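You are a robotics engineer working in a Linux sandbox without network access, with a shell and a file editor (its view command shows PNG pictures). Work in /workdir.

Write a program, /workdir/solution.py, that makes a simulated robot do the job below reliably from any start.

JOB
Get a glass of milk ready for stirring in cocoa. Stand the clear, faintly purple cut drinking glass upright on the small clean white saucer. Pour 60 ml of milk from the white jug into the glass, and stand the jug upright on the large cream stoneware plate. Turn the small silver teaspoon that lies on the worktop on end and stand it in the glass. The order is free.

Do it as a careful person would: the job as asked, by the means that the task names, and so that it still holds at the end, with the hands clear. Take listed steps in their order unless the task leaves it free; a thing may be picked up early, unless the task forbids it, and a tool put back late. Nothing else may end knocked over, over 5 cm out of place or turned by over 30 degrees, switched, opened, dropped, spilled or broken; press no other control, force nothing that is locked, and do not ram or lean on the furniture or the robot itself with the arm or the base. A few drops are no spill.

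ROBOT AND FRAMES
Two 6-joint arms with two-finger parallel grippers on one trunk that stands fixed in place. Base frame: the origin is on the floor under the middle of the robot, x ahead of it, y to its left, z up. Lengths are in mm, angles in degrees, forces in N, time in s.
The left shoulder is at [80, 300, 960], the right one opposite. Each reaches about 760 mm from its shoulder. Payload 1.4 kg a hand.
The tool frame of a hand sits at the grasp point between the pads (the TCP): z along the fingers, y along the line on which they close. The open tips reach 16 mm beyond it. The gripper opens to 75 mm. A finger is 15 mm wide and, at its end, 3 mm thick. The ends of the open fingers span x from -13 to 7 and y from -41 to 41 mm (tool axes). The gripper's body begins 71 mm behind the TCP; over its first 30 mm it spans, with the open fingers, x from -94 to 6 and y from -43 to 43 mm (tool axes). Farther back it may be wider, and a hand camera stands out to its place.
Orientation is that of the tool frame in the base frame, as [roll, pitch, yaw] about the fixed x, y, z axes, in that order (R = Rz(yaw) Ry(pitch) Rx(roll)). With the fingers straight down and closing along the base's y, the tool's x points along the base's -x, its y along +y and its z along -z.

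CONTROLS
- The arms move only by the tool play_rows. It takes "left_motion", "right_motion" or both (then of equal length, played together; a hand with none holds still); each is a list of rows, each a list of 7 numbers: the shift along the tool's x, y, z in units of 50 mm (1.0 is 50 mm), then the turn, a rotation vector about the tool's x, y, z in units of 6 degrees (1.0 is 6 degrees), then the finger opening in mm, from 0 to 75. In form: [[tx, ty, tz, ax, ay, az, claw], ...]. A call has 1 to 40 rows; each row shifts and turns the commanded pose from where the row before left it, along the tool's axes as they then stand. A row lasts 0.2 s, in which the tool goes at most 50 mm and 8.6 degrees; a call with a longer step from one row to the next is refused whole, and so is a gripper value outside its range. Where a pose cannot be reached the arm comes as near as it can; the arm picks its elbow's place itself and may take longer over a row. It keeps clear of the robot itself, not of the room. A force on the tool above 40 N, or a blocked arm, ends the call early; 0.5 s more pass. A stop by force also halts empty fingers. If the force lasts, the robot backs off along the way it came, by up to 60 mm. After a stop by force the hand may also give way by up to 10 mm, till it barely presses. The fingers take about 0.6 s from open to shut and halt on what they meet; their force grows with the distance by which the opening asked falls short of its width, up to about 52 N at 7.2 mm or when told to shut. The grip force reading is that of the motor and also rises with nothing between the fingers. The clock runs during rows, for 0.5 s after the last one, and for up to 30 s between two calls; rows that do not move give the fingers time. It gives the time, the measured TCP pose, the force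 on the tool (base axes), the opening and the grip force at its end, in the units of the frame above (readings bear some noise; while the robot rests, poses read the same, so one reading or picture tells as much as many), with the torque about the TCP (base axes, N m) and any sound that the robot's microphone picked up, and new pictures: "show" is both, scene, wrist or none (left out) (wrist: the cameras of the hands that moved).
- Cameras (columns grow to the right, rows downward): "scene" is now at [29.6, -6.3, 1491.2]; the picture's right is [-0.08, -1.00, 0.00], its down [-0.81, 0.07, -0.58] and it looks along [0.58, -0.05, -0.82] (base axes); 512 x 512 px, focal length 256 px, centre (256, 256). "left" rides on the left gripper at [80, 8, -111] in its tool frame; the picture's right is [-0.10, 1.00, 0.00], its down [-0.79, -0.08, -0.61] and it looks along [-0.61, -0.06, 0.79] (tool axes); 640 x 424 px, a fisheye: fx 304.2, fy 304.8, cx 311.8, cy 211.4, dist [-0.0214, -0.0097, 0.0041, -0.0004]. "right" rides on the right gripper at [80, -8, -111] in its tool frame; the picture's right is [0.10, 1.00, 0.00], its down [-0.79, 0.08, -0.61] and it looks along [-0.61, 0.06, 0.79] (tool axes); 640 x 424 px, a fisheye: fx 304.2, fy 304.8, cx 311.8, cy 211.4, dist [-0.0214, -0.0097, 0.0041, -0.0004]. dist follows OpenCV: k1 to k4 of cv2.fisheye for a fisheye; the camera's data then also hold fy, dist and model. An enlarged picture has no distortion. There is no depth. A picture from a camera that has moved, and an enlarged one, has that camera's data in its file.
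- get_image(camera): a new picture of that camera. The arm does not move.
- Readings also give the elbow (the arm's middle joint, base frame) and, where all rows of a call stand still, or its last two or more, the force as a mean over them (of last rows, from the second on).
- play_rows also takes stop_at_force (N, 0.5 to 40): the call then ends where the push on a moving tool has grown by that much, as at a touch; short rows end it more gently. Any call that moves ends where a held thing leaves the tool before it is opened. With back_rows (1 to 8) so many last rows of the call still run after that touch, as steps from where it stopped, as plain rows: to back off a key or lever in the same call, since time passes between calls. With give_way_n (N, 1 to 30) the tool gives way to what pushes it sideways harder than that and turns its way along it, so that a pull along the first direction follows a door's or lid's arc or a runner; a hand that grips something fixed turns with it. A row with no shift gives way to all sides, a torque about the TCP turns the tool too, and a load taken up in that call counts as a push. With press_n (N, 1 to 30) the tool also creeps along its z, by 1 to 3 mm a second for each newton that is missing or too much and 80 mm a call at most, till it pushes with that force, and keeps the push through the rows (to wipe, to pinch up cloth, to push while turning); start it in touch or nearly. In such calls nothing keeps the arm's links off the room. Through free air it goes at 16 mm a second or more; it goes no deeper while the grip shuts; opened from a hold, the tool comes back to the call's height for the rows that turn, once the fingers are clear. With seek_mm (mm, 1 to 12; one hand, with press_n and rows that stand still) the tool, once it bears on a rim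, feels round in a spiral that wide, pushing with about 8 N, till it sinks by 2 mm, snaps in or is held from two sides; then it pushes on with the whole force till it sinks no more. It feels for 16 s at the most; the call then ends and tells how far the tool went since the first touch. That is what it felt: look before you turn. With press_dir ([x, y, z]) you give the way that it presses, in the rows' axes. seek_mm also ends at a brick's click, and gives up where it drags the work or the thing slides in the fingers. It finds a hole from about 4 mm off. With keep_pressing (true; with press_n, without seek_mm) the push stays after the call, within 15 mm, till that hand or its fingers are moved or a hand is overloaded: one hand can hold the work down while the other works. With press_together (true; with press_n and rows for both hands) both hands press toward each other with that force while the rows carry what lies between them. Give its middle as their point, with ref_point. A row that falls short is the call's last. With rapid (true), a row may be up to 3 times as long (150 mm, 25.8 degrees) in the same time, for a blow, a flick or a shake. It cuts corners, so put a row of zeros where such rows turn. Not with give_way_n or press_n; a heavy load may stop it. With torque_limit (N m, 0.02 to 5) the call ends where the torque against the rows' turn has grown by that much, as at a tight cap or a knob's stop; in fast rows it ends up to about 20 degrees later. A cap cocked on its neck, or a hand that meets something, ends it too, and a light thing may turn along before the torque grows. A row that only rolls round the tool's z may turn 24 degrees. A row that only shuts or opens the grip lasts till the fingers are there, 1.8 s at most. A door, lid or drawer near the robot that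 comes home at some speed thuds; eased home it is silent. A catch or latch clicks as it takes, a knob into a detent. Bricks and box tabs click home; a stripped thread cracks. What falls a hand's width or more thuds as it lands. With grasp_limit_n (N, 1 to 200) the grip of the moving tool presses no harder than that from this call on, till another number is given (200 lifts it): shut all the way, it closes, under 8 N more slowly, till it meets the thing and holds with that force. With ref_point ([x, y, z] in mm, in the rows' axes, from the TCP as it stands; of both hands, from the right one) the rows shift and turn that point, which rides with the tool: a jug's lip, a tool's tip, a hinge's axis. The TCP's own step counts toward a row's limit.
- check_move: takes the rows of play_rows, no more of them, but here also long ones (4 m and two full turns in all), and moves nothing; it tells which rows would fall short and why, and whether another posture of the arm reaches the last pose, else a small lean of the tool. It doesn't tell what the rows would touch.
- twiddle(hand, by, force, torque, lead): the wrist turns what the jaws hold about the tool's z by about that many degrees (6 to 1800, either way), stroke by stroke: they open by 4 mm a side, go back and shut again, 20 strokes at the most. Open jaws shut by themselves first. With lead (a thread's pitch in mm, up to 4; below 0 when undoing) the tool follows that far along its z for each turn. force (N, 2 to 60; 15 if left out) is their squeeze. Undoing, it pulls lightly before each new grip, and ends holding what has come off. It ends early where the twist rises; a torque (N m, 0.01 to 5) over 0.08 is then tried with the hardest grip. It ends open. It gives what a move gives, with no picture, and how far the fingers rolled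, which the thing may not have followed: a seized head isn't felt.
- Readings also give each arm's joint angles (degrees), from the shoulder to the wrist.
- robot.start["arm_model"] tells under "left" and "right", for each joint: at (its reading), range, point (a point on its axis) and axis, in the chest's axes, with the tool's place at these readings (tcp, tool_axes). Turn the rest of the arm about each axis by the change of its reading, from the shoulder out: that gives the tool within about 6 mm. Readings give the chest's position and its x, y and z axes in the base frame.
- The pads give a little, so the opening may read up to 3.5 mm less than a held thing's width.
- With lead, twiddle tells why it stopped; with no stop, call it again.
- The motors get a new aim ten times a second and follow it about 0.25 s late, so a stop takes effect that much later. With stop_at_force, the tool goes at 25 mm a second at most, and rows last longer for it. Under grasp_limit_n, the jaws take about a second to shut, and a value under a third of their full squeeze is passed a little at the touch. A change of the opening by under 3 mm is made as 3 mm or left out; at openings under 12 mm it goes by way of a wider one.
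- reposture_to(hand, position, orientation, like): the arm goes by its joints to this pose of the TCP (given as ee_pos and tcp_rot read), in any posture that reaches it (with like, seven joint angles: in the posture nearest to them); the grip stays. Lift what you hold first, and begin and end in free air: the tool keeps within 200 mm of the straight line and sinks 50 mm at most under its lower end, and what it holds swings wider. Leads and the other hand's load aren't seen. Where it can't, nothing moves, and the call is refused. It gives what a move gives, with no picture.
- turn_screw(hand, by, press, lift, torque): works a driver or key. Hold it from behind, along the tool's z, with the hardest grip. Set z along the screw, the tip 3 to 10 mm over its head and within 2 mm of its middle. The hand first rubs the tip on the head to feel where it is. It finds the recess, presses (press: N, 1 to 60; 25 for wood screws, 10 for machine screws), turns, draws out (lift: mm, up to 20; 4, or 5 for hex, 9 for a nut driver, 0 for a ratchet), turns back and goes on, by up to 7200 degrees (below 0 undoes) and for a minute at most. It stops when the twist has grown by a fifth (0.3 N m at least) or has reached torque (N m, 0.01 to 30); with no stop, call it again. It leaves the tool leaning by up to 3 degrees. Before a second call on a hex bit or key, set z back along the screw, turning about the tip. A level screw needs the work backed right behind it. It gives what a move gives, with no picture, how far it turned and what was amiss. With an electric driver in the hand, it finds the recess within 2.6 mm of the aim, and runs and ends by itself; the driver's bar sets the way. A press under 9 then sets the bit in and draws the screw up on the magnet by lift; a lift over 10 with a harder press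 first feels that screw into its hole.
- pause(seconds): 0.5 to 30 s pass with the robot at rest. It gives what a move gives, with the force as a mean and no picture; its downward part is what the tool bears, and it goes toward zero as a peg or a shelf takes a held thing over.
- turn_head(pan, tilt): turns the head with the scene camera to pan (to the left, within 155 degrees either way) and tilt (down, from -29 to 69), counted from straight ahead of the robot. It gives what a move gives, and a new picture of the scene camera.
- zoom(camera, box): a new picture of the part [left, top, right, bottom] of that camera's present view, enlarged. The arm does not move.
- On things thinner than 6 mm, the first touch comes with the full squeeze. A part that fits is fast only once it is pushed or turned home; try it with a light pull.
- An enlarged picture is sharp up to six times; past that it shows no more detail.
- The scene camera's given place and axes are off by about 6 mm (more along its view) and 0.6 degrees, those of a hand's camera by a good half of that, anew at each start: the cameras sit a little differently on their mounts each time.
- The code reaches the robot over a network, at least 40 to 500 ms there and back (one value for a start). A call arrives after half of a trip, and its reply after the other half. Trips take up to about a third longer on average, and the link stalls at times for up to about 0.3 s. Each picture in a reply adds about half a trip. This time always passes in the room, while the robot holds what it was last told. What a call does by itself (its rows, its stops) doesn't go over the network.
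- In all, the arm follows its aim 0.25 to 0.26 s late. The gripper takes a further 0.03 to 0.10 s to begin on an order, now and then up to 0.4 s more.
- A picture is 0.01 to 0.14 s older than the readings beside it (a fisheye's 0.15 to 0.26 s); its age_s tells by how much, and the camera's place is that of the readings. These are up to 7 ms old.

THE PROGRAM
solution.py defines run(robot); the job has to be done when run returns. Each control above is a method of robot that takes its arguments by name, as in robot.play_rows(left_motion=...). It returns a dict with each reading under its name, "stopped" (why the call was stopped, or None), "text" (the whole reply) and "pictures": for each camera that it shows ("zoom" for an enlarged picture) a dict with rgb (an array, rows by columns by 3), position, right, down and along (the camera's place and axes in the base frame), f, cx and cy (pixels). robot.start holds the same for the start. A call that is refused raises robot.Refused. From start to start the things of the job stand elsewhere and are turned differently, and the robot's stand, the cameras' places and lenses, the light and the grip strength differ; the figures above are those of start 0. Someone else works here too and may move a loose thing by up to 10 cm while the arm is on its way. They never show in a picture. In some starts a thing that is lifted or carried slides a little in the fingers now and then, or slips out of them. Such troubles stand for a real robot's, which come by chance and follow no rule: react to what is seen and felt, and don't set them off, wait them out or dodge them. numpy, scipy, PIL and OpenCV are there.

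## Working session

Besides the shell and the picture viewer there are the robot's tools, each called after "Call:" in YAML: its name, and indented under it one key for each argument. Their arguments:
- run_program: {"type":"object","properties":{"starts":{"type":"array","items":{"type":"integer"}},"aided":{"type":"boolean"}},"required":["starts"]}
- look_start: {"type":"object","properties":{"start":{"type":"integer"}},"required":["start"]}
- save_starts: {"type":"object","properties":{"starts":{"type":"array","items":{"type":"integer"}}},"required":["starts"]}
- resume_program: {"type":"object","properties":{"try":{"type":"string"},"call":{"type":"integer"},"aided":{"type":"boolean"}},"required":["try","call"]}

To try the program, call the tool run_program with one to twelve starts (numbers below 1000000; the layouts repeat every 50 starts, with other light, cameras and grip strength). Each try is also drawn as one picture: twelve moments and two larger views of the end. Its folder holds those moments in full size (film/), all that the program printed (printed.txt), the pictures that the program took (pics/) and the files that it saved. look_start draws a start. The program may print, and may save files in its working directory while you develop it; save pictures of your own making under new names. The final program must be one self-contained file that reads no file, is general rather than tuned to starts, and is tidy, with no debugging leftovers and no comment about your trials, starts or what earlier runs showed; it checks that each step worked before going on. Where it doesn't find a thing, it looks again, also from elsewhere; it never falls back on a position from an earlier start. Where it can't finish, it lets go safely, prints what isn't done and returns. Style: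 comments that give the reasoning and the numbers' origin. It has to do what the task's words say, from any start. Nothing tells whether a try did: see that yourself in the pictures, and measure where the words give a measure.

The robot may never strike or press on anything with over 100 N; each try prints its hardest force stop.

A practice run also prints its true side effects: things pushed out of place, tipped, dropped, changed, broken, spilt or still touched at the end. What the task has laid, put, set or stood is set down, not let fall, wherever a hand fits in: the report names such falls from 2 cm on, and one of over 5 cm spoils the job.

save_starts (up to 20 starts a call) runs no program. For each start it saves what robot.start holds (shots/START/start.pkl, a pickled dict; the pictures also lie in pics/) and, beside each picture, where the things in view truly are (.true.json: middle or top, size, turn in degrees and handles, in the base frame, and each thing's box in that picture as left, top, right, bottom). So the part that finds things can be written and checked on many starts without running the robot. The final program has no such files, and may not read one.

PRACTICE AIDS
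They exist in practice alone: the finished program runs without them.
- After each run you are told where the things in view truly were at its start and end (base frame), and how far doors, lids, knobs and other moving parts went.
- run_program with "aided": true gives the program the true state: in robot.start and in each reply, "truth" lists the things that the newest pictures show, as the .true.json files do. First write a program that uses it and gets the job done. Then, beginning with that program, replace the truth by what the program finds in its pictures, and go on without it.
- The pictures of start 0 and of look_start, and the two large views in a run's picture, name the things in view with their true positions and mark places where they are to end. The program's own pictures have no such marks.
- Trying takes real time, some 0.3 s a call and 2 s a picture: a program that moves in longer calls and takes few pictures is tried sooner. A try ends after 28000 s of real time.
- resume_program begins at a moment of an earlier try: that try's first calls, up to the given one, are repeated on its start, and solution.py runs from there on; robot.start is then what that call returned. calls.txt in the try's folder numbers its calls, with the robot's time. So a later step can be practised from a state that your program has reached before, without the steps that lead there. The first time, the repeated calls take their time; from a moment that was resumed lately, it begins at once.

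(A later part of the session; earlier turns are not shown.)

```bash
cd /workdir && cat src/h_job.py
```

```text
# ------------------------------------------------------------------------------------------------
# The job
# ------------------------------------------------------------------------------------------------

# Parked, the hands are out of the scene camera's view of the worktop.
PARK = {"left": pose(aim(45, 55), [330, 560, 1120]), "right": pose(aim(-30, 55), [330, -470, 1120])}

# Poses of the left hand (x, y, z, azimuth, pitch, roll), mirrored for the right one. They lie above
# all that stands on the front of a worktop. Those for the calibration turn every wrist joint widely.
CALIBRATION_POSES = [(360, 360, 1110, -20, 50, 0), (470, 370, 1110, -50, 45, 20), (560, 310, 1100, 5, 35, 0),
                     (540, 190, 1105, -35, 40, -65), (450, 140, 1100, -40, 45, 0), (400, 150, 1100, 10, 60, 0),
                     (400, 220, 1100, 15, 55, 75), (380, 280, 1100, -25, 58, -75), (470, 260, 1080, -5, 62, 0),
                     (480, 300, 1130, 15, 35, -40)]
LOOKOUTS = [(330, 330, 1100, 0, 68, 0), (340, 170, 1100, -30, 68, 0), (480, 240, 1100, -20, 55, 0)]

# The least score of a true fit; the likeliest wrong places score well under these.
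SURE = {"glass": 0.38, "jug": 0.45, "spoon": 0.27, "saucer": 0.5, "plate": 0.5}


def mirrored(hand, x, y, z, azimuth, pitch, roll):
    return pose(aim(azimuth * SIDE[hand], pitch, roll * SIDE[hand]), [x, y * SIDE[hand], z])


def box_around(place, reach, height):
    return lattice((-reach, reach), (-reach, reach), (0, height)).reshape(-1, 3) + place


class Job:
    """Looks, takes the next step that the worktop's state calls for, parks the hands, and looks again."""

    def __init__(self, robot):
        self.robot = robot
        self.body = Body(robot)
        self.arms = self.body.arms
        self.room = Room()
        self.plan = Planner(self.arms, self.room)
        self.held = None                    # the move that brings the held thing back to where it stood
        self.snug = (0.0, 0.0)              # the openings between which it has not slid
        self.near = {}                      # for a hand among the things: how to open, how far to back out
        self.milk = 0.0                     # ml, as last measured
        self.tilt = 0.0                     # of the jug
        self.calibrated = False
        self.view = None                    # of the last survey
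        self.spoon_taken = False            # toward the glass, since that survey

    # Getting ready ------------------------------------------------------------------------------

    def unfold(self):
        """The hands may hang before the worktop's edge: they rise there, and only then go out."""
        self.body.play({hand: straight(arm.goal, moved(arm.goal, UP * max(0, 1000 - arm.goal[2, 3])), 30)
                        for hand, arm in self.arms.items()})
        self.body.play({hand: arm.by_joints(arm.goal, tool_at(
            arm.base, [joints_for(arm.base, arm.goal)[0], -10, 85, 75, 0, 0])) for hand, arm in self.arms.items()})
        for hand in SIDE:
            self.body.resync(hand)
        self.body.head_picture = self.robot.turn_head(pan=0, tilt=48)["pictures"]["scene"]

    def both_to(self, poses, **options):
        """Both hands, high over the worktop, to these poses; they rest there for a sharp picture."""
        self.body.play({hand: arm.by_joints(arm.goal, poses[hand]) + [poses[hand]] * 3
                        for hand, arm in self.arms.items()}, **options)

    def calibrate(self):
        self.both_to(PARK)
        head_view = self.whole_view(1000, 1120, 720)
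        shots = []
        for numbers in CALIBRATION_POSES:
            self.both_to({hand: mirrored(hand, *numbers) for hand in SIDE}, show="wrist")
            reply = self.body.reply
            shots += [(hand, reply, details(self.body.hand_view(hand, reply["pictures"][hand]), 450))
                      for hand in SIDE]
        self.both_to(PARK)
        calibrate(self.body, head_view, shots)
        self.calibrated = True

    # Looking ------------------------------------------------------------------------------------

    def whole_view(self, x=860, z=1010, focal=660):
        """The scene camera's view of the worktop as far as x and z, at nearly a pixel a millimetre."""
        return self.body.head_view([(NEAR[0], y, TOP) for y in (-600, 560)] + [(x, 0, z)], focal)

    def find(self, name, finder, low=NEAR, high=FAR):
        """Search a view for a thing between two corners; note and return its frame, or None."""
        fits = finder.search(low, high, TOP, 24 if name == "spoon" else 6)
        if name in self.room.things:        # where it is expected, a poorer fit will do
            score, frame = finder.refine(self.room.things[name], range(0, 360, 6))
            fits.append((score + 0.2 * SURE[name], frame))
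        score, frame = max(fits, key=lambda fit: fit[0])
        NOTE('find', name, score, frame)
        if score < SURE[name]:
            return None
        self.room.things[name] = frame
        return frame

    def set_on_support(self, name, finder):
        """One picture does not tell near from high: slide a thing along its ray to what it stands on."""
        frame = self.room.things[name]
        ray = finder.view.eye - frame[:3, 3]
        rise = self.room.support(frame[:3, 3]) - frame[2, 3]
        if abs(rise) > 1:
            self.room.things[name] = finder.refine(moved(frame, ray * rise / ray[2]))[1]

    def survey(self):
        """Find all things and the clutter. Each thing that is found is left out for the next ones."""
        room, view = self.room, self.whole_view()
        middle = np.array([550, 0, TOP])
        finders, missing = {}, []
        for name in ("glass", "jug", "plate", "saucer"):
            finders[name] = Finder(view, name, middle)
            if self.find(name, finders[name]) is None:
                missing.append(name)
                room.things.pop(name, None)
            else:
                room.hide(view, name)
        for name in {"glass", "jug"} - set(missing):
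            self.set_on_support(name, finders[name])
        if "plate" in room.things:
            room.edge = front_edge(view, min(room.place(name)[0] - room.bulk(name)[0, 4] / 2 for name in room.things))
        if self.spoon_taken and "glass" in room.things:
            room.spoon_in_glass = mouth_changed(self.view, view, room.place("glass"))
        self.view, self.spoon_taken = view, False
        front = [room.edge + 15, -400], [room.edge + 330, FAR[1]]
        if self.find("spoon", Finder(view, "spoon", middle), *front) is not None:
            room.spoon_in_glass = False
            room.hide(view, "spoon")
        else:
            room.things.pop("spoon", None)
            missing += ["spoon"] * (not room.spoon_in_glass)
        room.set_clutter(find_clutter(view, room.edge))
        for name in missing:
            if not self.look_around(name) and name != "spoon":      # without it, the rest can be done
                raise Trouble(f"the {name} is not to be seen")

    def look_around(self, name):
        """Search for a thing with the hands' cameras; tell whether it was found."""
        for numbers in LOOKOUTS:
            self.both_to({hand: mirrored(hand, *numbers) for hand in SIDE}, show="wrist")
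            for hand in SIDE:
                view = self.body.hand_view(hand, self.body.reply["pictures"][hand])
                for other in set(self.room.things) - set(DISHES):
                    self.room.hide(view, other)
                middle = view.eye + 230 * level(numbers[3] * SIDE[hand])
                finder = Finder(view, name, np.r_[middle[:2], TOP])
                if self.find(name, finder, middle[:2] - (150, 220), middle[:2] + 220) is not None:
                    if name not in DISHES:
                        self.set_on_support(name, finder)
                    self.both_to(PARK)
                    return True
        self.both_to(PARK)
        return False

    def confirm(self, name, view):
        """Whether a thing is still where it was seen: no place within 11 cm may fit clearly better.

        The view then corrects its place across the line of sight; along it, a picture tells little.
        """
        frame, place = self.room.things[name], self.room.place(name)
        for other in {"glass", "jug"} & set(self.room.things) - {name}:
            if name in DISHES or apart(self.room.place(other), view.eye) < apart(place, view.eye):
                self.room.hide(view, other)
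        finder, yaws = Finder(view, name, place), range(-6, 7, 3)
        sight = unit(view.eye - place - UP * BULK[name][0][3] / 2)
        fits = [finder.refine(pose(frame[:3, :3], other), yaws, sight)
                for other in [place, *finder.candidates(place - 110, place + 110, place[2], 4)]]
        score, found = max([fit for fit in fits if gap(fit[1], frame)[0] < 14] + fits[:1], key=lambda fit: fit[0])
        rival = max(fit[0] for fit in fits)
        NOTE('confirm', name, score, found, view=view, was=frame, rival=rival)
        if score < max(rival - 0.1, 0.2):
            return False
        shift = found[:3, 3] - place
        rotation = (found if name == "spoon" else frame)[:3, :3]        # the jug's yaw shows best from above
        self.room.things[name] = pose(rotation, place + (shift - sight * (shift @ sight)) * [1, 1, 0])
        return True

    def look_closely(self, hand, name):
        if not self.confirm(name, self.body.hand_view(hand)):
            raise Trouble(f"the {name} is not where it was seen")

    def stayed(self, name):
        """Whether the scene camera sees a thing at its known place; if not, it finds the new one."""
        place = self.room.place(name)
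        view = self.body.head_view(box_around(place, self.room.bulk(name)[0, 4] + 15, BULK[name][0][3]), 720)
        if self.confirm(name, view):
            return True
        view = self.whole_view()
        if self.held:
            self.room.hide(view, self.held.name)
        if self.find(name, Finder(view, name, place)) is None:
            raise Trouble(f"the {name} is not where it was seen")
        return False

    # Handling -----------------------------------------------------------------------------------

    def go(self, hand, end, mm=20.0, rest=0):
        """Straight to a pose, mm a row."""
        self.body.play({hand: straight(self.arms[hand].goal, end, mm) + [end] * rest})

    def travel(self, hand, end, held=None):
        depth, way = self.plan.free_way(hand, end, held)
        if depth > 10 and end is not PARK[hand]:
            raise Trouble(f"the {hand} hand has no free way")
        self.body.play({hand: way + [end]})

    def set_fingers(self, hand, opening, **options):
        self.arms[hand].opening = opening
        self.body.play({hand: [self.arms[hand].goal] * 2}, **options)

    def holds(self, move):
        low, high = HANDLING[move.name].widths
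        return self.arms[move.hand].opening == 0 and low < self.body.width(move.hand) < high

    def has_slid(self):
        return not self.snug[0] < self.body.width(self.held.hand) < self.snug[1]

    def check_hold(self):
        if not self.holds(self.held):
            raise Trouble(f"the {self.held.name} is not in the fingers")
        if self.has_slid():
            raise Trouble(f"the {self.held.name} has slid in the fingers")

    def approach(self, move):
        """Look at the thing from close by, and once more just before the fingers reach it."""
        hand, name, handling = move.hand, move.name, HANDLING[move.name]
        self.arms[hand].opening = handling.opening
        stops = stops_before(name, move.grip)
        self.travel(hand, self.room.things[name] @ stops[0])
        self.look_closely(hand, name)
        for stop in stops[1:]:
            self.go(hand, self.room.things[name] @ stop, rest=1)
            self.near[hand] = handling.opening, handling.approach / 2
            self.look_closely(hand, name)
        tool = self.room.things[name] @ move.grip
        self.near[hand] = handling.opening, handling.approach
        self.go(hand, backed(tool, 0.4 * handling.approach), 15)
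        self.body.settle(hand, 1.5)
        off = apply(inverse(self.arms[hand].goal), self.body.tool(hand)[:3, 3])
        if abs(off[1]) > 4 or np.linalg.norm(off) > 9:
            raise Trouble(f"the {hand} hand does not get to the {name}")
        # The soft arm turns 10 mm too deep into some 2 N, which keeps the fingertips on the worktop.
        self.go(hand, moved(tool, -10 * UP) if name == "spoon" else tool, 0.1 * handling.approach)
        NOTE('at grip', name, hand, self.body.tool(hand), tool)

    def take(self, move):
        """Grip a thing; return the move with the grip as it has turned out."""
        hand, name, arm, handling = move.hand, move.name, self.arms[move.hand], HANDLING[move.name]
        self.plan.failed.append(self.room.things[name] @ move.grip)
        self.approach(move)
        self.set_fingers(hand, 0, grasp_limit_n=handling.squeeze)
        if not self.holds(move):
            raise Trouble(f"the {name} is not in the fingers")
        self.plan.failed.pop()
        # Glass and jug taper, so a slide changes the opening: by 0.7 mm for 5 to 9 mm, and by three
        # times as much on the jug's shoulder. Their slope may also lift the closing hand.
        slack = 9 if name == "spoon" else 2.5 if move.grip is POURING_GRIP else 0.7
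        self.snug = (self.body.width(hand) - slack, self.body.width(hand) + slack)
        frame = self.room.things[name]
        if name != "spoon":
            move = move._replace(grip=moved(move.grip, UP * (self.body.tool(hand) - frame @ move.grip)[2, 3]))
        NOTE('gripped', self.body.width(hand), move.grip[2, 3].round())
        self.held = move._replace(target=frame)
        arm.load, arm.load_at = handling.weight, apply(inverse(move.grip), handling.balance)
        return move

    def carry(self, move):
        """Bring the held thing to just above its target, feeling every 8 cm that it hangs right."""
        hand, name, slid = move.hand, move.name, self.has_slid()
        planned = self.plan.carry_way(move, -5, 25 * slid)
        if not planned:
            raise Trouble(f"there is no way to carry the {name}")
        way = planned[1]
        legs = [way[first:first + 5] for first in range(1, len(way), 5)]
        for leg in [straight(self.arms[hand].goal, way[0], 6) + way[:1], *legs]:
            self.body.play({hand: leg})
            self.room.things[name] = leg[-1] @ inverse(move.grip)
            NOTE('leg', self.body.width(hand), (self.body.tool(hand) - leg[-1])[:3, 3])
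            if name != "spoon":
                self.body.bear(hand)
            if not slid:
                self.check_hold()
        self.body.settle(hand, 2)

    def set_down(self, move):
        """Lower the held thing, leave its weight to what it stands on, let go and back out."""
        hand, arm, tool = move.hand, self.arms[move.hand], move.target @ move.grip
        self.go(hand, moved(tool, UP), 5)
        arm.load = 0.0
        self.go(hand, moved(tool, -2 * UP), rest=1)
        NOTE('at set', move.name, hand, self.body.tool(hand), tool)
        self.room.things[move.name] = move.target
        self.let_go(hand)

    def let_go(self, hand):
        opening, distance = self.near[hand]
        self.held, self.arms[hand].load = None, 0.0
        self.set_fingers(hand, opening)
        del self.near[hand]
        self.go(hand, backed(self.arms[hand].goal, distance), 12)

    def deliver(self, move, dish, targets):
        """Carry the held thing over a dish and set it down once the dish is seen to be there."""
        for _ in range(3):
            self.carry(move)
            seen = self.room.place(dish)
            if self.stayed(dish):
                self.set_down(move._replace(target=moved(move.target, (self.room.place(dish) - seen) * [1, 1, 0])))
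                return
            move = self.onward(targets())
        raise Trouble(f"the {dish} does not stay in its place")

    def onward(self, targets):
        """A new move for the held thing."""
        move = self.plan.move(self.held.name, [(0, self.held.grip)], targets, [self.held.hand])
        if not move:
            raise Trouble(f"there is no place for the {self.held.name}")
        return move

    def park(self):
        for hand, arm in self.arms.items():
            if gap(arm.goal, PARK[hand])[0] > 20:
                self.travel(hand, PARK[hand])
                self.body.resync(hand)

    def put_away(self, attempt):
        """Set the held thing down on a safe spot; if that has failed twice, right where it is."""
        move, arm = self.held, self.arms[self.held.hand]
        here = arm.goal @ inverse(move.grip)
        if move.name == "spoon":
            if gap(here, move.target)[0] > 30:          # first out of the glass, should it hang in it
                self.go(move.hand, moved(arm.goal, UP * np.interp(arm.goal[2, 3], [1000, 1020, 1160], [20, 140, 0])))
                self.travel(move.hand, moved(move.target @ move.grip, 45 * UP), self.plan.spoon_parts(move.grip))
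            self.spoon_taken = False
        elif attempt < 2:
            self.room.things[move.name] = here
            move = self.plan.resting_place(move)
            if apart(here[:3, 3], move.target[:3, 3]) > 3:
                self.carry(move)
        else:
            place = [*here[:2, 3], self.room.support(here[:3, 3])]
            move = move._replace(target=pose(rz(azimuth_of(here[:3, 1]) - 90), place))
        self.set_down(move)

    def recover(self):
        """After a trouble: put down what is still held, get the hands clear, and tell if that worked."""
        for attempt in range(5):
            try:
                if self.held and self.holds(self.held) and attempt < 4:
                    self.put_away(attempt)
                for hand in list(self.near):
                    self.let_go(hand)
                self.park()
                return True
            except (Trouble, self.robot.Refused) as trouble:
                print("Trouble:", trouble)
        return False

    # The steps ----------------------------------------------------------------------------------

    def shift(self, move):
        move = self.take(move)
        self.carry(move)
        self.set_down(move)

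    def put_on(self, move, dish, targets):
        self.deliver(self.take(move), dish, targets)

    def stand_spoon(self, move):
        hand, arm = move.hand, self.arms[move.hand]
        self.take(move)
        self.spoon_taken = True
        self.go(hand, backed(arm.goal, 50), 8)
        for _ in range(3):
            self.check_hold()
            self.travel(hand, moved(move.target @ move.grip, UP * SPOON_ABOVE), self.plan.spoon_parts(move.grip))
            self.body.settle(hand)
            if self.stayed("glass"):
                break
            move = self.plan.spoon_to_glass([(0, hand, move.grip)])
            if not move:
                raise Trouble("the glass is out of reach")
        self.check_hold()
        self.go(hand, moved(move.target @ move.grip, UP * 15), 12)
        self.body.settle(hand, 2, 1)
        self.go(hand, move.target @ move.grip, 5)
        self.held, arm.load = None, 0.0
        self.room.spoon_in_glass = True
        del self.room.things["spoon"], self.near[hand]
        self.set_fingers(hand, 32)
        self.go(hand, moved(backed(arm.goal, 75), UP * 20), 12)

    def pour(self, pouring, move):
        self.arms["left"].opening = OPEN
        self.travel("left", pouring.watch)
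        self.body.settle("left")
        move = self.take(move)
        if not self.stayed("glass"):
            raise Trouble("the glass has been moved")
        self.carry(move)
        if not self.stayed("glass"):
            raise Trouble("the glass has been moved")
        self.fill(pouring.azimuth)
        self.deliver(self.onward(self.plan.plate_places()), "plate", self.plan.plate_places)

    def gauge(self):
        """A function that measures the milk with the left camera, from where that now is."""
        glass = self.room.place("glass")
        pixels = self.body.hand_view("left").pixels(box_around(glass, 34, 45))
        half = np.ptp(pixels, axis=0).max() / 2
        box = [round(value) for value in (*(pixels.mean(0) - half), *(pixels.mean(0) + half))]

        def measure():
            picture = self.robot.zoom(camera="left", box=box)["pictures"]["zoom"]
            wall = unrolled_wall(self.body.hand_view("left", picture), glass)
            NOTE('wall', self.tilt, wall, self.body.width('right'))
            self.milk = read_milk(wall)
            NOTE('milk', '%.1f' % self.milk)
        return measure

    def tip(self, azimuth, tilt, step):
        """Tip the jug about its lip to this tilt, by step degrees a row."""
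        tilts = np.linspace(self.tilt, tilt, int(abs(tilt - self.tilt) / step) + 2)[1:]
        self.tilt = tilt
        self.body.play({"right": [tipped_jug(self.room.place("glass"), azimuth, each) @ self.held.grip
                                  for each in tilts]})

    def fill(self, azimuth):
        """Tip the jug a little at a time, each time by less than the missing milk calls for.

        What runs out at a tilt is what the jug cannot hold there, so the flow ends by itself.
        """
        measure, reached = self.gauge(), 40.0
        measure()
        while self.milk < MILK - 3 and reached < MOST_TILT:
            try:
                for tilt in (20, 35):
                    self.tip(azimuth, tilt, 3)
                    self.body.bear("right")
                    self.check_hold()
                self.body.settle("right", 2)
                self.tip(azimuth, reached, 3)
                while self.milk < MILK + RIPPLES - 1 and reached < MOST_TILT:
                    self.check_hold()
                    reached += np.clip(0.75 * (MILK + RIPPLES - self.milk) / ML_PER_DEGREE, 0.5, 4)
                    self.tip(azimuth, reached, 1.5)
                    self.robot.pause(seconds=2.5)
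                    measure()
            finally:
                self.tip(azimuth, 0, 4)
            measure()
        if self.milk < MILK - 3:
            raise Trouble("the jug is empty")

    def stands_on(self, name, dish, within):
        return apart(self.room.place(name), self.room.place(dish)) < within

    def undone(self):
        """What is left of the job, as far as it was seen."""
        seen = set(self.room.things)
        parts = {"the glass is not on the saucer": {"glass", "saucer"} <= seen and self.stands_on("glass", "saucer", 14),
                 f"the glass holds {self.milk:.0f} ml of milk": self.milk > MILK - 5,
                 "the jug is not on the plate": {"jug", "plate"} <= seen and self.stands_on("jug", "plate", 70),
                 "the spoon is not in the glass": self.room.spoon_in_glass}
        return [part for part, done in parts.items() if not done]

    def step(self):
        """Do the next thing. The saucer may be too far back for pouring, so the glass goes there last."""
        plan, room = self.plan, self.room
        on_plate = self.stands_on("jug", "plate", 70)
        if self.milk <= MILK - 5:
            if pour := on_plate and plan.pour():
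                return self.pour(*pour)
            if not on_plate or not plan.picks("jug", [(0, POURING_GRIP)], ["right"]):
                if move := plan.turn_jug():
                    return self.put_on(move, "plate", plan.plate_places)
                if move := plan.fetch_jug():
                    return self.shift(move)
            elif move := plan.glass_for_pouring() or "spoon" in room.things and plan.shift_spoon():
                return self.shift(move)
        elif not on_plate:
            if move := plan.move("jug", JUG_GRIPS, plan.plate_places(), ["right"]):
                return self.put_on(move, "plate", plan.plate_places)
        else:
            if "spoon" in room.things:
                if move := plan.spoon_to_glass(plan.picks("spoon", STANDING_GRIPS, SIDE)):
                    return self.stand_spoon(move)
                if move := plan.shift_spoon():
                    return self.shift(move)
            if not self.stands_on("glass", "saucer", 14):
                if move := plan.move("glass", GLASS_GRIPS, plan.saucer_places()):
                    return self.put_on(move, "saucer", plan.saucer_places)
        raise Trouble("no next step is within reach")


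def run(robot):
    job = Job(robot)
    in_a_row = 0
    for _ in range(28):                     # a smooth job takes six to eight rounds
        try:
            if not job.calibrated:
                job.unfold()
                job.calibrate()
            job.survey()
            if not job.undone():
                print(f"Done; the glass holds {job.milk:.0f} ml of milk.")
                return
            job.step()
            job.park()
            in_a_row = 0
        except (Trouble, robot.Refused) as trouble:
            print("Trouble:", trouble)
            NOTE("TROUBLE", str(trouble)[:90])
            in_a_row += 1
            if not job.recover() or in_a_row == 6:
                break
    print("Not done:", "; ".join(job.undone()))
```

```bash
cd /workdir && cat src/d_things.py src/g_milk.py dev/tail.py dev/mk.sh dev/ed.py
```

```text
# ------------------------------------------------------------------------------------------------
# The things and how they look
# ------------------------------------------------------------------------------------------------
# Shapes were measured in side views. A thing's place is the middle of its foot; the spoon's lies
# under its bowl. Yaw points to the jug's spout, and along the spoon toward its bowl.

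GLASS_WALL = np.array([(31.5, 0), (36.3, 6), (36.7, 12), (37.3, 30), (36.3, 50), (35.3, 70), (34, 90),
                       (33, 100), (32.5, 110)])                                 # radius, height
GLASS_FLOOR, GLASS_HEIGHT = 8.0, 110.0
JUG_WALL = np.array([(27.5, 0), (31, 9), (34, 18), (36.8, 30), (37.4, 38), (36, 46), (33.3, 58), (30, 72),
                     (29, 85), (30.5, 100)])
JUG_LIP = np.array([37.0, 0.0, 100.0])
JUG_HANDLE = np.array([(-39, 0, 87.5), (-49, 0, 88.5), (-62.5, 0, 84), (-71, 0, 73.5), (-72.5, 0, 63),
                       (-67.5, 0, 50.5), (-57, 0, 38), (-47.5, 0, 31)])             # the tube's middle
SPOON_EDGE = np.array([(-118, 3.5, 2), (-112, 5.3, 2), (-95, 5, 3.5), (-70, 4, 8), (-45, 2.8, 12.5),
                       (-27, 2.8, 13), (-21, 6, 11), (-15, 11.5, 10), (-5, 14.3, 9), (5, 13.7, 8.5),
                       (14, 10, 8), (19, 5.5, 7.5), (21, 0, 7.5)])              # along, across, height
SAUCER_RADIUS, SAUCER_RIM, SAUCER_FLOOR = 64.5, 19.0, 6.0
PLATE_RADIUS, PLATE_RIM, PLATE_FLOOR = 139.5, 23.0, 8.0


def ring(radius, height, count):
    angles = np.linspace(0, 2 * np.pi, count, endpoint=False)
    return np.stack([radius * np.cos(angles), radius * np.sin(angles), np.full(count, float(height))], 1)


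def along_curve(corners, count):
    """Evenly spread points of a polygon line, with its directions there."""
    run = np.r_[0, np.cumsum(np.linalg.norm(np.diff(corners, axis=0), axis=1))]
    marks = np.linspace(0, run[-1], 2 * count + 1)
    points = np.stack([np.interp(marks, run, column) for column in corners.T], 1)
    return points[1::2], unit(points[2::2] - points[:-1:2])


def circle_edges(radius, height, count):
    points = ring(radius, height, count)
    return np.stack([points, unit(np.cross(UP, points))], 1)


def wall_edges(wall, eye, count):
    """Where rays from the eye graze a turned wall, and the directions of that outline."""
    points, slopes = along_curve(wall, count)
    radius, height, flare = points[:, 0], points[:, 1], slopes[:, 0] / slopes[:, 1]
    cosine = (radius - flare * (height - eye[2])) / max(math.hypot(eye[0], eye[1]), 1.0)
    edges = []
    for side in (1, -1):
        angle = math.atan2(eye[1], eye[0]) + side * np.arccos(np.clip(cosine, -1, 1))
        place = np.stack([radius * np.cos(angle), radius * np.sin(angle), height], 1)
        normal = np.stack([np.cos(angle), np.sin(angle), -flare], 1)
        edges.append(np.stack([place, unit(np.cross(normal, place - eye))], 1)[np.abs(cosine) < 1])
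    return np.concatenate(edges)


def unhidden(edges, wall, eye):
    """The edges that a turned solid does not hide from the eye."""
    points = edges[:, None, 0] + unit(eye - edges[:, None, 0]) * np.arange(4.0, 130, 6)[:, None]
    inside = np.hypot(points[..., 0], points[..., 1]) < np.interp(points[..., 2], wall[:, 1], wall[:, 0] - 1, 0, 0)
    return edges[~inside.any(1)]


def facing(wall, eye, heights, angles):
    """Points on the side of a turned wall that faces the eye."""
    return np.array([level(azimuth_of(eye) + angle) * np.interp(height, wall[:, 1], wall[:, 0]) + UP * height
                     for height in heights for angle in angles])


# A look holds, in the thing's own frame and for an eye in that frame: its edges (point and
# direction), points where the picture is plain, points where it is busy, and further edges that show
# only at some yaws. Without 'turned', it holds only what looks alike at any yaw.

Look = collections.namedtuple("Look", "edges plain busy further", defaults=(np.zeros((0, 3)), np.zeros((0, 2, 3))))


def glass_look(eye, turned):
    edges = [wall_edges(GLASS_WALL, eye, 20), circle_edges(30.3, GLASS_HEIGHT - 1, 32),
             unhidden(circle_edges(32.3, 1, 32), GLASS_WALL + [0.5, 0], eye)]
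    beside = facing(GLASS_WALL + [12, 0], eye, range(0, 46, 15), (-90, 90))
    before = facing(GLASS_WALL + [11, 0], eye, [0], range(-60, 61, 30))
    plain = np.concatenate([beside, before])
    # A low eye sees what stands far behind, not the worktop. Milk hides the cut pattern low down.
    return Look(np.concatenate(edges), plain[plain[:, 2] < 0.3 * eye[2] - 15],
                facing(GLASS_WALL, eye, range(45, 106, 10), range(-60, 61, 20)))


def jug_look(eye, turned):
    rim = circle_edges(28.3, 99, 32)
    wall = np.concatenate([wall_edges(JUG_WALL, eye, 22), unhidden(circle_edges(28.5, 1, 24), JUG_WALL, eye)])
    plain = facing(JUG_WALL, eye, range(30, 80, 12), range(-50, 51, 20))
    if not turned:
        return Look(np.concatenate([wall, rim]), plain)
    middle, directions = along_curve(JUG_HANDLE, 16)
    across = 4.7 * unit(np.cross(directions, middle - eye))
    handle = np.concatenate([np.stack([middle + side * across, directions], 1) for side in (1, -1)])
    spout = [np.stack(along_curve(np.array([(23, 19.5 * side, 99), (31, 10 * side, 99.5), (37, 2 * side, 100)]), 4), 1)
             for side in (1, -1)]
    return Look(np.concatenate([wall, rim[rim[:, 0, 0] < 23], *spout]),
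                plain[plain[:, 0] > -1.3 * np.abs(plain[:, 1])],        # not under the handle or its shadow
                further=unhidden(handle, JUG_WALL, eye))


def spoon_look(eye, turned):
    bowl = np.concatenate([ring(5, 7, 5), ring(11, 8, 9)])
    if not turned:
        return Look(circle_edges(16, 9, 24), ring(30, 0, 16), bowl)
    # The bowl counts double, as any straight edge passes for the handle.
    sides = [np.stack(along_curve(part * [1, side, 1], 21), 1)
             for part in (SPOON_EDGE[:6], SPOON_EDGE[5:]) for side in (1, -1)]
    around = [(along, side * (14 if along < -35 else 26), 0) for along in range(-120, 30, 12) for side in (1, -1)]
    return Look(np.concatenate(sides), np.array(around + [(-130, 0, 0), (32, 0, 0)], float), bowl)


def saucer_look(eye, turned):
    return Look(circle_edges(SAUCER_RADIUS, SAUCER_RIM, 64), ring(47, 14, 24))


def plate_look(eye, turned):
    return Look(circle_edges(PLATE_RADIUS, PLATE_RIM, 96), ring(118, 19, 32))


LOOKS = {"glass": glass_look, "jug": jug_look, "spoon": spoon_look, "saucer": saucer_look,
         "plate": plate_look}


def edge_field(rgb, blur):
    """For each pixel: its edge's direction (as a doubled angle, so without sign) and edginess, 0 to 1.

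    Slopes are taken of the logarithm, which leaves brightness and colour cast out. A slope of
    2.5 % a pixel, some three times the grain, counts half.
    """
    image = cv2.GaussianBlur(np.log(rgb.astype(np.float32) + 25), (0, 0), 0.7)
    dx, dy = (cv2.Sobel(image, -1, *order, scale=1 / 8) for order in ((1, 0), (0, 1)))
    tensor = np.stack([(dx * dx - dy * dy).mean(2), (2 * dx * dy).mean(2), (dx * dx + dy * dy).mean(2)], 2)
    tensor = cv2.GaussianBlur(tensor, (0, 0), blur)
    return tensor / (tensor[..., 2:] + 0.025 ** 2)


def relative_colours(view):
    """The logarithm of each pixel's colour over the view's usual one, which is the worktop's."""
    colours = cv2.GaussianBlur(np.log(view.rgb.astype(np.float32) + 25), (0, 0), 1.5)
    return colours - np.median(colours[view.clear > 0][::7], axis=0)


def tint(colours):
    return np.linalg.norm(colours - colours.mean(-1, keepdims=True), axis=-1)


class Finder:
    """Finds a thing in a view by laying its outline on the picture's edges."""

    def __init__(self, view, name, around):
        self.view, self.look, self.has_yaw = view, LOOKS[name], name in ("jug", "spoon")
        scale = np.clip(view.focal[0] / np.linalg.norm(around - view.eye), 0.7, 2.5)      # pixels a mm
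        clear = cv2.erode(view.clear, np.ones((5, 5), np.uint8)).astype(np.float32)[..., None]
        self.coarse, self.fine = (np.concatenate([edge_field(view.rgb, size) * clear, clear], 2)
                                  for size in (1.6 * scale, 0.5))
        self.fine[..., :2] = cv2.GaussianBlur(self.fine[..., :2].copy(), (0, 0), max(0.8, 0.8 * scale))

    def scores(self, field, frame, shifts, turned=True):
        """How well the thing fits the picture, up to about 1, at the frame moved by each shift."""
        outline, plain, busy, further = self.look(apply(inverse(frame), self.view.eye), turned)
        edges = np.concatenate([outline, further])
        points = apply(frame, np.concatenate([edges[:, 0], plain, busy]))
        count = len(edges)
        way = self.view.pixels(apply(frame, edges[:, 0] + edges[:, 1])) - self.view.pixels(points[:count])
        length, way = np.linalg.norm(way, axis=1), unit(way)        # an edge counts as long as it shows
        wanted = -length[:, None] * np.stack([way[:, 0] ** 2 - way[:, 1] ** 2, 2 * way[:, 0] * way[:, 1]], 1)
        values = sample(field, self.view.pixels(points + shifts[:, None]))
        fit, flat, rough = np.split(values, [count, count + len(plain)], axis=1)
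        # What is out of sight does not count against a place, as long as 60 % of the outline shows.
        # Further edges count by how much better they fit than chance, lest a yaw win by hiding them.
        main = np.arange(count) < len(outline)
        shown = np.maximum(fit[..., 3] @ (length * main), 0.6 * length @ main + 1e-9)
        score = ((fit[..., :2] * wanted).sum((1, 2)) - 0.2 * fit[..., 3] @ (length * ~main)) / shown
        if len(busy):
            score *= np.minimum(rough[..., 2].sum(1) / np.maximum(rough[..., 3].sum(1), 0.6 * len(busy)) / 0.7, 1)
        return score - 0.75 * np.maximum(flat[..., 2].sum(1) / (flat[..., 3].sum(1) + 1e-3) - 0.15, 0)

    def candidates(self, low, high, height, count):
        """The likeliest places between two corners, on a 4 mm grid, whatever the yaw."""
        shifts = grid(22, 4)
        places, scores = [], []
        for x, y in itertools.product(*(np.arange(low[k] + 22, high[k] + 22, 48) for k in (0, 1))):
            places.append(shifts + [x, y, height])
            scores.append(self.scores(self.coarse, pose(np.eye(3), [x, y, height]), shifts, False))
        places, scores = np.concatenate(places), np.concatenate(scores)
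        found = []
        for _ in range(count):
            found.append(places[scores.argmax()])
            scores[np.linalg.norm(places - found[-1], axis=1) < 14] = -9
        return found

    def refine(self, frame, yaws=(0,), normal=UP):
        """Score and frame of the best fit near a frame: turned by these yaws, shifted across the normal."""
        across = level(azimuth_of(normal) + 90)
        stages = [(self.coarse, 8, 2.0, yaws), (self.fine, 4, 1.0, np.arange(-6, 7, 2)),
                  (self.fine, 1.5, 0.3, np.arange(-2, 2.1, 0.5))]
        for field, reach, step, yaws in stages:
            shifts = grid(reach, step) @ np.array([across, np.cross(across, normal), normal])
            frames = [frame @ pose(rz(yaw), 0) for yaw in (yaws if self.has_yaw else [0])]
            scores = np.array([self.scores(field, each, shifts) for each in frames])
            best = np.unravel_index(scores.argmax(), scores.shape)
            frame = moved(frames[best[0]], shifts[best[1]])
        return float(scores.max()), frame

    def doubt(self, frame, colours):
        """What speaks against a fit. The job's things are all but grey, and their plain parts all alike."""
        edges, plain, *_ = self.look(apply(inverse(frame), self.view.eye), True)
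        pixels = [self.view.pixels(apply(frame, points)) for points in (edges[:, 0], plain)]
        outline, flat = (sample(colours, each)[sample(self.view.clear, each) > 0] for each in pixels)
        if not len(outline) or not len(flat):
            return 1.0
        unseen = 1 - min(len(outline) / len(edges), len(flat) / len(plain))
        return (2 * max(0.0, tint(outline).mean() - 0.12) + 0.3 * unseen
                + np.interp(flat.std(0).mean(), [0.12, 0.18], [0, 0.22]))

    def search(self, low, high, height, count):
        """The fits at the likeliest places between two corners."""
        fits = [self.refine(pose(np.eye(3), place), range(0, 360, 6))
                for place in self.candidates(low, high, height, count)]
        colours = relative_colours(self.view)
        return [(score - self.doubt(frame, colours), frame) for score, frame in fits]


def grid(reach, step):
    marks = np.arange(-reach, reach + step / 2, step)
    return np.array([(x, y, 0.0) for x in marks for y in marks])


# ------------------------------------------------------------------------------------------------
# Measuring the milk
# ------------------------------------------------------------------------------------------------
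# Seen from the side, milk is an even light band that begins at the glass's floor; above it, the cut
# pattern makes the wall busy. Both ends are read from one picture, so the camera's pitch drops out.

MILK = 60.0                                 # ml
ML_PER_MM = 3.7                             # the glass is 68.6 mm wide inside
ML_PER_DEGREE = 4.5                         # the most that the jug gives for a degree of tilt
RIPPLES = 2.0                               # ml that it reads more right after a pour than at rest
BLURRED_ENDS = 0.7                          # mm that the band seems shorter than it is
WALL_HEIGHTS = np.arange(-4, 45, 0.1)


def unrolled_wall(view, glass):
    """The picture of the glass's near wall by height (rows) and angle (columns)."""
    toward = azimuth_of(view.eye - glass)
    ways = np.array([level(toward + angle) for angle in np.arange(-50, 50.1, 0.5)])
    points = glass + 35 * ways + UP * WALL_HEIGHTS[:, None, None]
    return sample(view.rgb.astype(np.float32), view.pixels(points))


def read_milk(wall):
    """The millilitres that an unrolled wall shows; under about 25 it shows none."""
    light = cv2.GaussianBlur(np.log(wall.mean(2) + 10), (0, 0), 3, sigmaY=1.5)
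    slope = np.percentile(np.abs(np.gradient(light, WALL_HEIGHTS, axis=0)), 70, axis=1)
    busy = slope > 0.04                     # a mm; ten times what the grain gives
    inside = GLASS_FLOOR + 6                # above the floor even if the heights are 4 mm off
    bottom = WALL_HEIGHTS[busy & (WALL_HEIGHTS < inside)].max(initial=0)
    top = WALL_HEIGHTS[busy & (WALL_HEIGHTS > inside)].min(initial=WALL_HEIGHTS[-1])
    if bottom < GLASS_FLOOR - 5 or busy[WALL_HEIGHTS > 35].mean() < 0.6:
        raise Trouble("the glass is not where the milk goes")
    return ML_PER_MM * (top - bottom + BLURRED_ENDS) if top - bottom > 4 else 0.0


# ---- development only
import pickle as _pickle, time as _time
np.set_printoptions(precision=1, suppress=True, linewidth=170)
NAMES = dict(glass='drinking glass', saucer='saucer', jug='milk jug', plate='large stoneware plate', spoon='teaspoon')
class _Log:
    def __init__(s, robot):
        s._r = robot; s.start = robot.start; s.Refused = robot.Refused; s.log = [('start', {}, robot.start)]; s.truth = {}; s.see(robot.start); s.t = 0
    def see(s, r):
        for t in r.get('truth') or []: s.truth[t['name']] = t
        s.t = r.get('t', getattr(s, 't', 0))
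    def __getattr__(s, name):
        def call(**k):
            t0 = _time.time(); r = getattr(s._r, name)(**k); s.see(r); k = dict(k, real=_time.time() - t0)
            s.log.append((name, k, {a: b for a, b in r.items() if a not in ('pictures', 'arm_model')}))
            if r.get('stopped'): _out('STOP', r['stopped'])
            if 'reach' in r.get('text', ''): _out('TEXT', r['text'][:150])
            return r
        return call
NOTES = []; _F = open('notes.txt', 'w')
def _out(*a): print(len(LOG.log) - 1, 't%.0f' % LOG.t, *a, file=_F, flush=True)
def true_frame(name):
    t = LOG.truth.get(NAMES[name])
    if not t: return None
    c = np.array(t['centre'][:2] + [t['foot_top_z'][0]], float); y = t['yaw']
    if name == 'jug': c = c - 20 * level(y); y = wrap(y + 180)
    if name == 'spoon': c = c + 49 * level(y)
    return c, y, t['tilt']
def NOTE(kind, *a, **k):
    if kind in ('find', 'confirm'):
        name, score, F = a; t = true_frame(name); e = ''
        if t: e = 'err %s %s' % (F[:3, 3] - t[0], '%.0f' % wrap(azimuth_of(F[:3, 0]) - t[1]) if name in ('jug', 'spoon') else '') + (' TILT %d' % t[2] if t[2] > 3 else '')
        _out(kind, name, '%.2f' % score, F[:3, 3].round(), e, 'moved %s rival %.2f' % (F[:2, 3] - k['was'][:2, 3], k['rival']) if k else '')
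        if k: k = dict(view=dict(k['view'].__dict__), was=k['was'], truth=t)
    elif kind in ('at grip', 'at set'): _out(kind, a[0], a[1], a[2][:3, 3] - a[3][:3, 3], '%.1f' % gap(a[2], a[3])[1], 'w', LOG.log[-1][2].get(a[1] + '_grip_width'))
    elif kind == 'held':
        t = true_frame(a[0]) if LOG.truth else None
        if t: _out(kind, a[0], t[0] - a[1][:3, 3], 'tilt', t[2])
    elif kind == 'wall': a = (a[0], a[1].astype(np.uint8), *a[2:]); _out(kind, a[0], *a[2:])
    elif kind != 'view': _out(kind, *a)
    NOTES.append((len(LOG.log) - 1, kind, a, k))
def _wrap(name):
    f = getattr(Job, name)
    def g(self, *a, **k):
        m = next((x for x in a if isinstance(x, Move)), None)
        _out('==', name, *([m.name, m.hand, '%.1f' % m.cost, m.target[:3, 3].round()] if m else []))
        return f(self, *a, **k)
    setattr(Job, name, g)
for _n in ('shift', 'put_on', 'stand_spoon', 'pour', 'recover', 'look_around'): _wrap(_n)
_wv = Job.whole_view
def _whole(self, *a):
    v = _wv(self, *a); NOTE('view', view=dict(v.__dict__, clear=v.clear.copy()), truth={n: true_frame(n) for n in NAMES}); return v
Job.whole_view = _whole
_cal = calibrate
def calibrate(body, *a):
    _cal(body, *a); NOTES.append((len(LOG.log) - 1, 'cal', (), {h: (m.offset, m.bend, m.mount, m.base) for h, m in body.arms.items()}))
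    _out('cal', *[(m.offset, m.base) for m in body.arms.values()])
_run = run
def run(robot):
    global LOG
    LOG = _Log(robot); t0 = _time.time()
    try: _run(LOG)
    finally:
        _out('end real %.0f cpu %.0f' % (_time.time() - t0, _time.process_time()))
        _pickle.dump((LOG.log, NOTES), open('log.pkl', 'wb'))
#!/bin/bash
cd /workdir; cat src/[a-z]_*.py "$@" dev/tail.py > solution.py; python -m pyflakes solution.py 2>/dev/null || python -m py_compile solution.py; wc -l solution.py
def sub(f,a,b,n=1):
    f='/workdir/src/'+f; s=open(f).read(); assert s.count(a)>=1,(f,a); assert n==0 or s.count(a)==n,(f,a,s.count(a)); open(f,'w').write(s.replace(a,b))
def between(f,a,b,new):
    f='/workdir/src/'+f; s=open(f).read(); i=s.index(a); j=s.index(b,i) if b else len(s); open(f,'w').write(s[:i]+new+s[j:])
```

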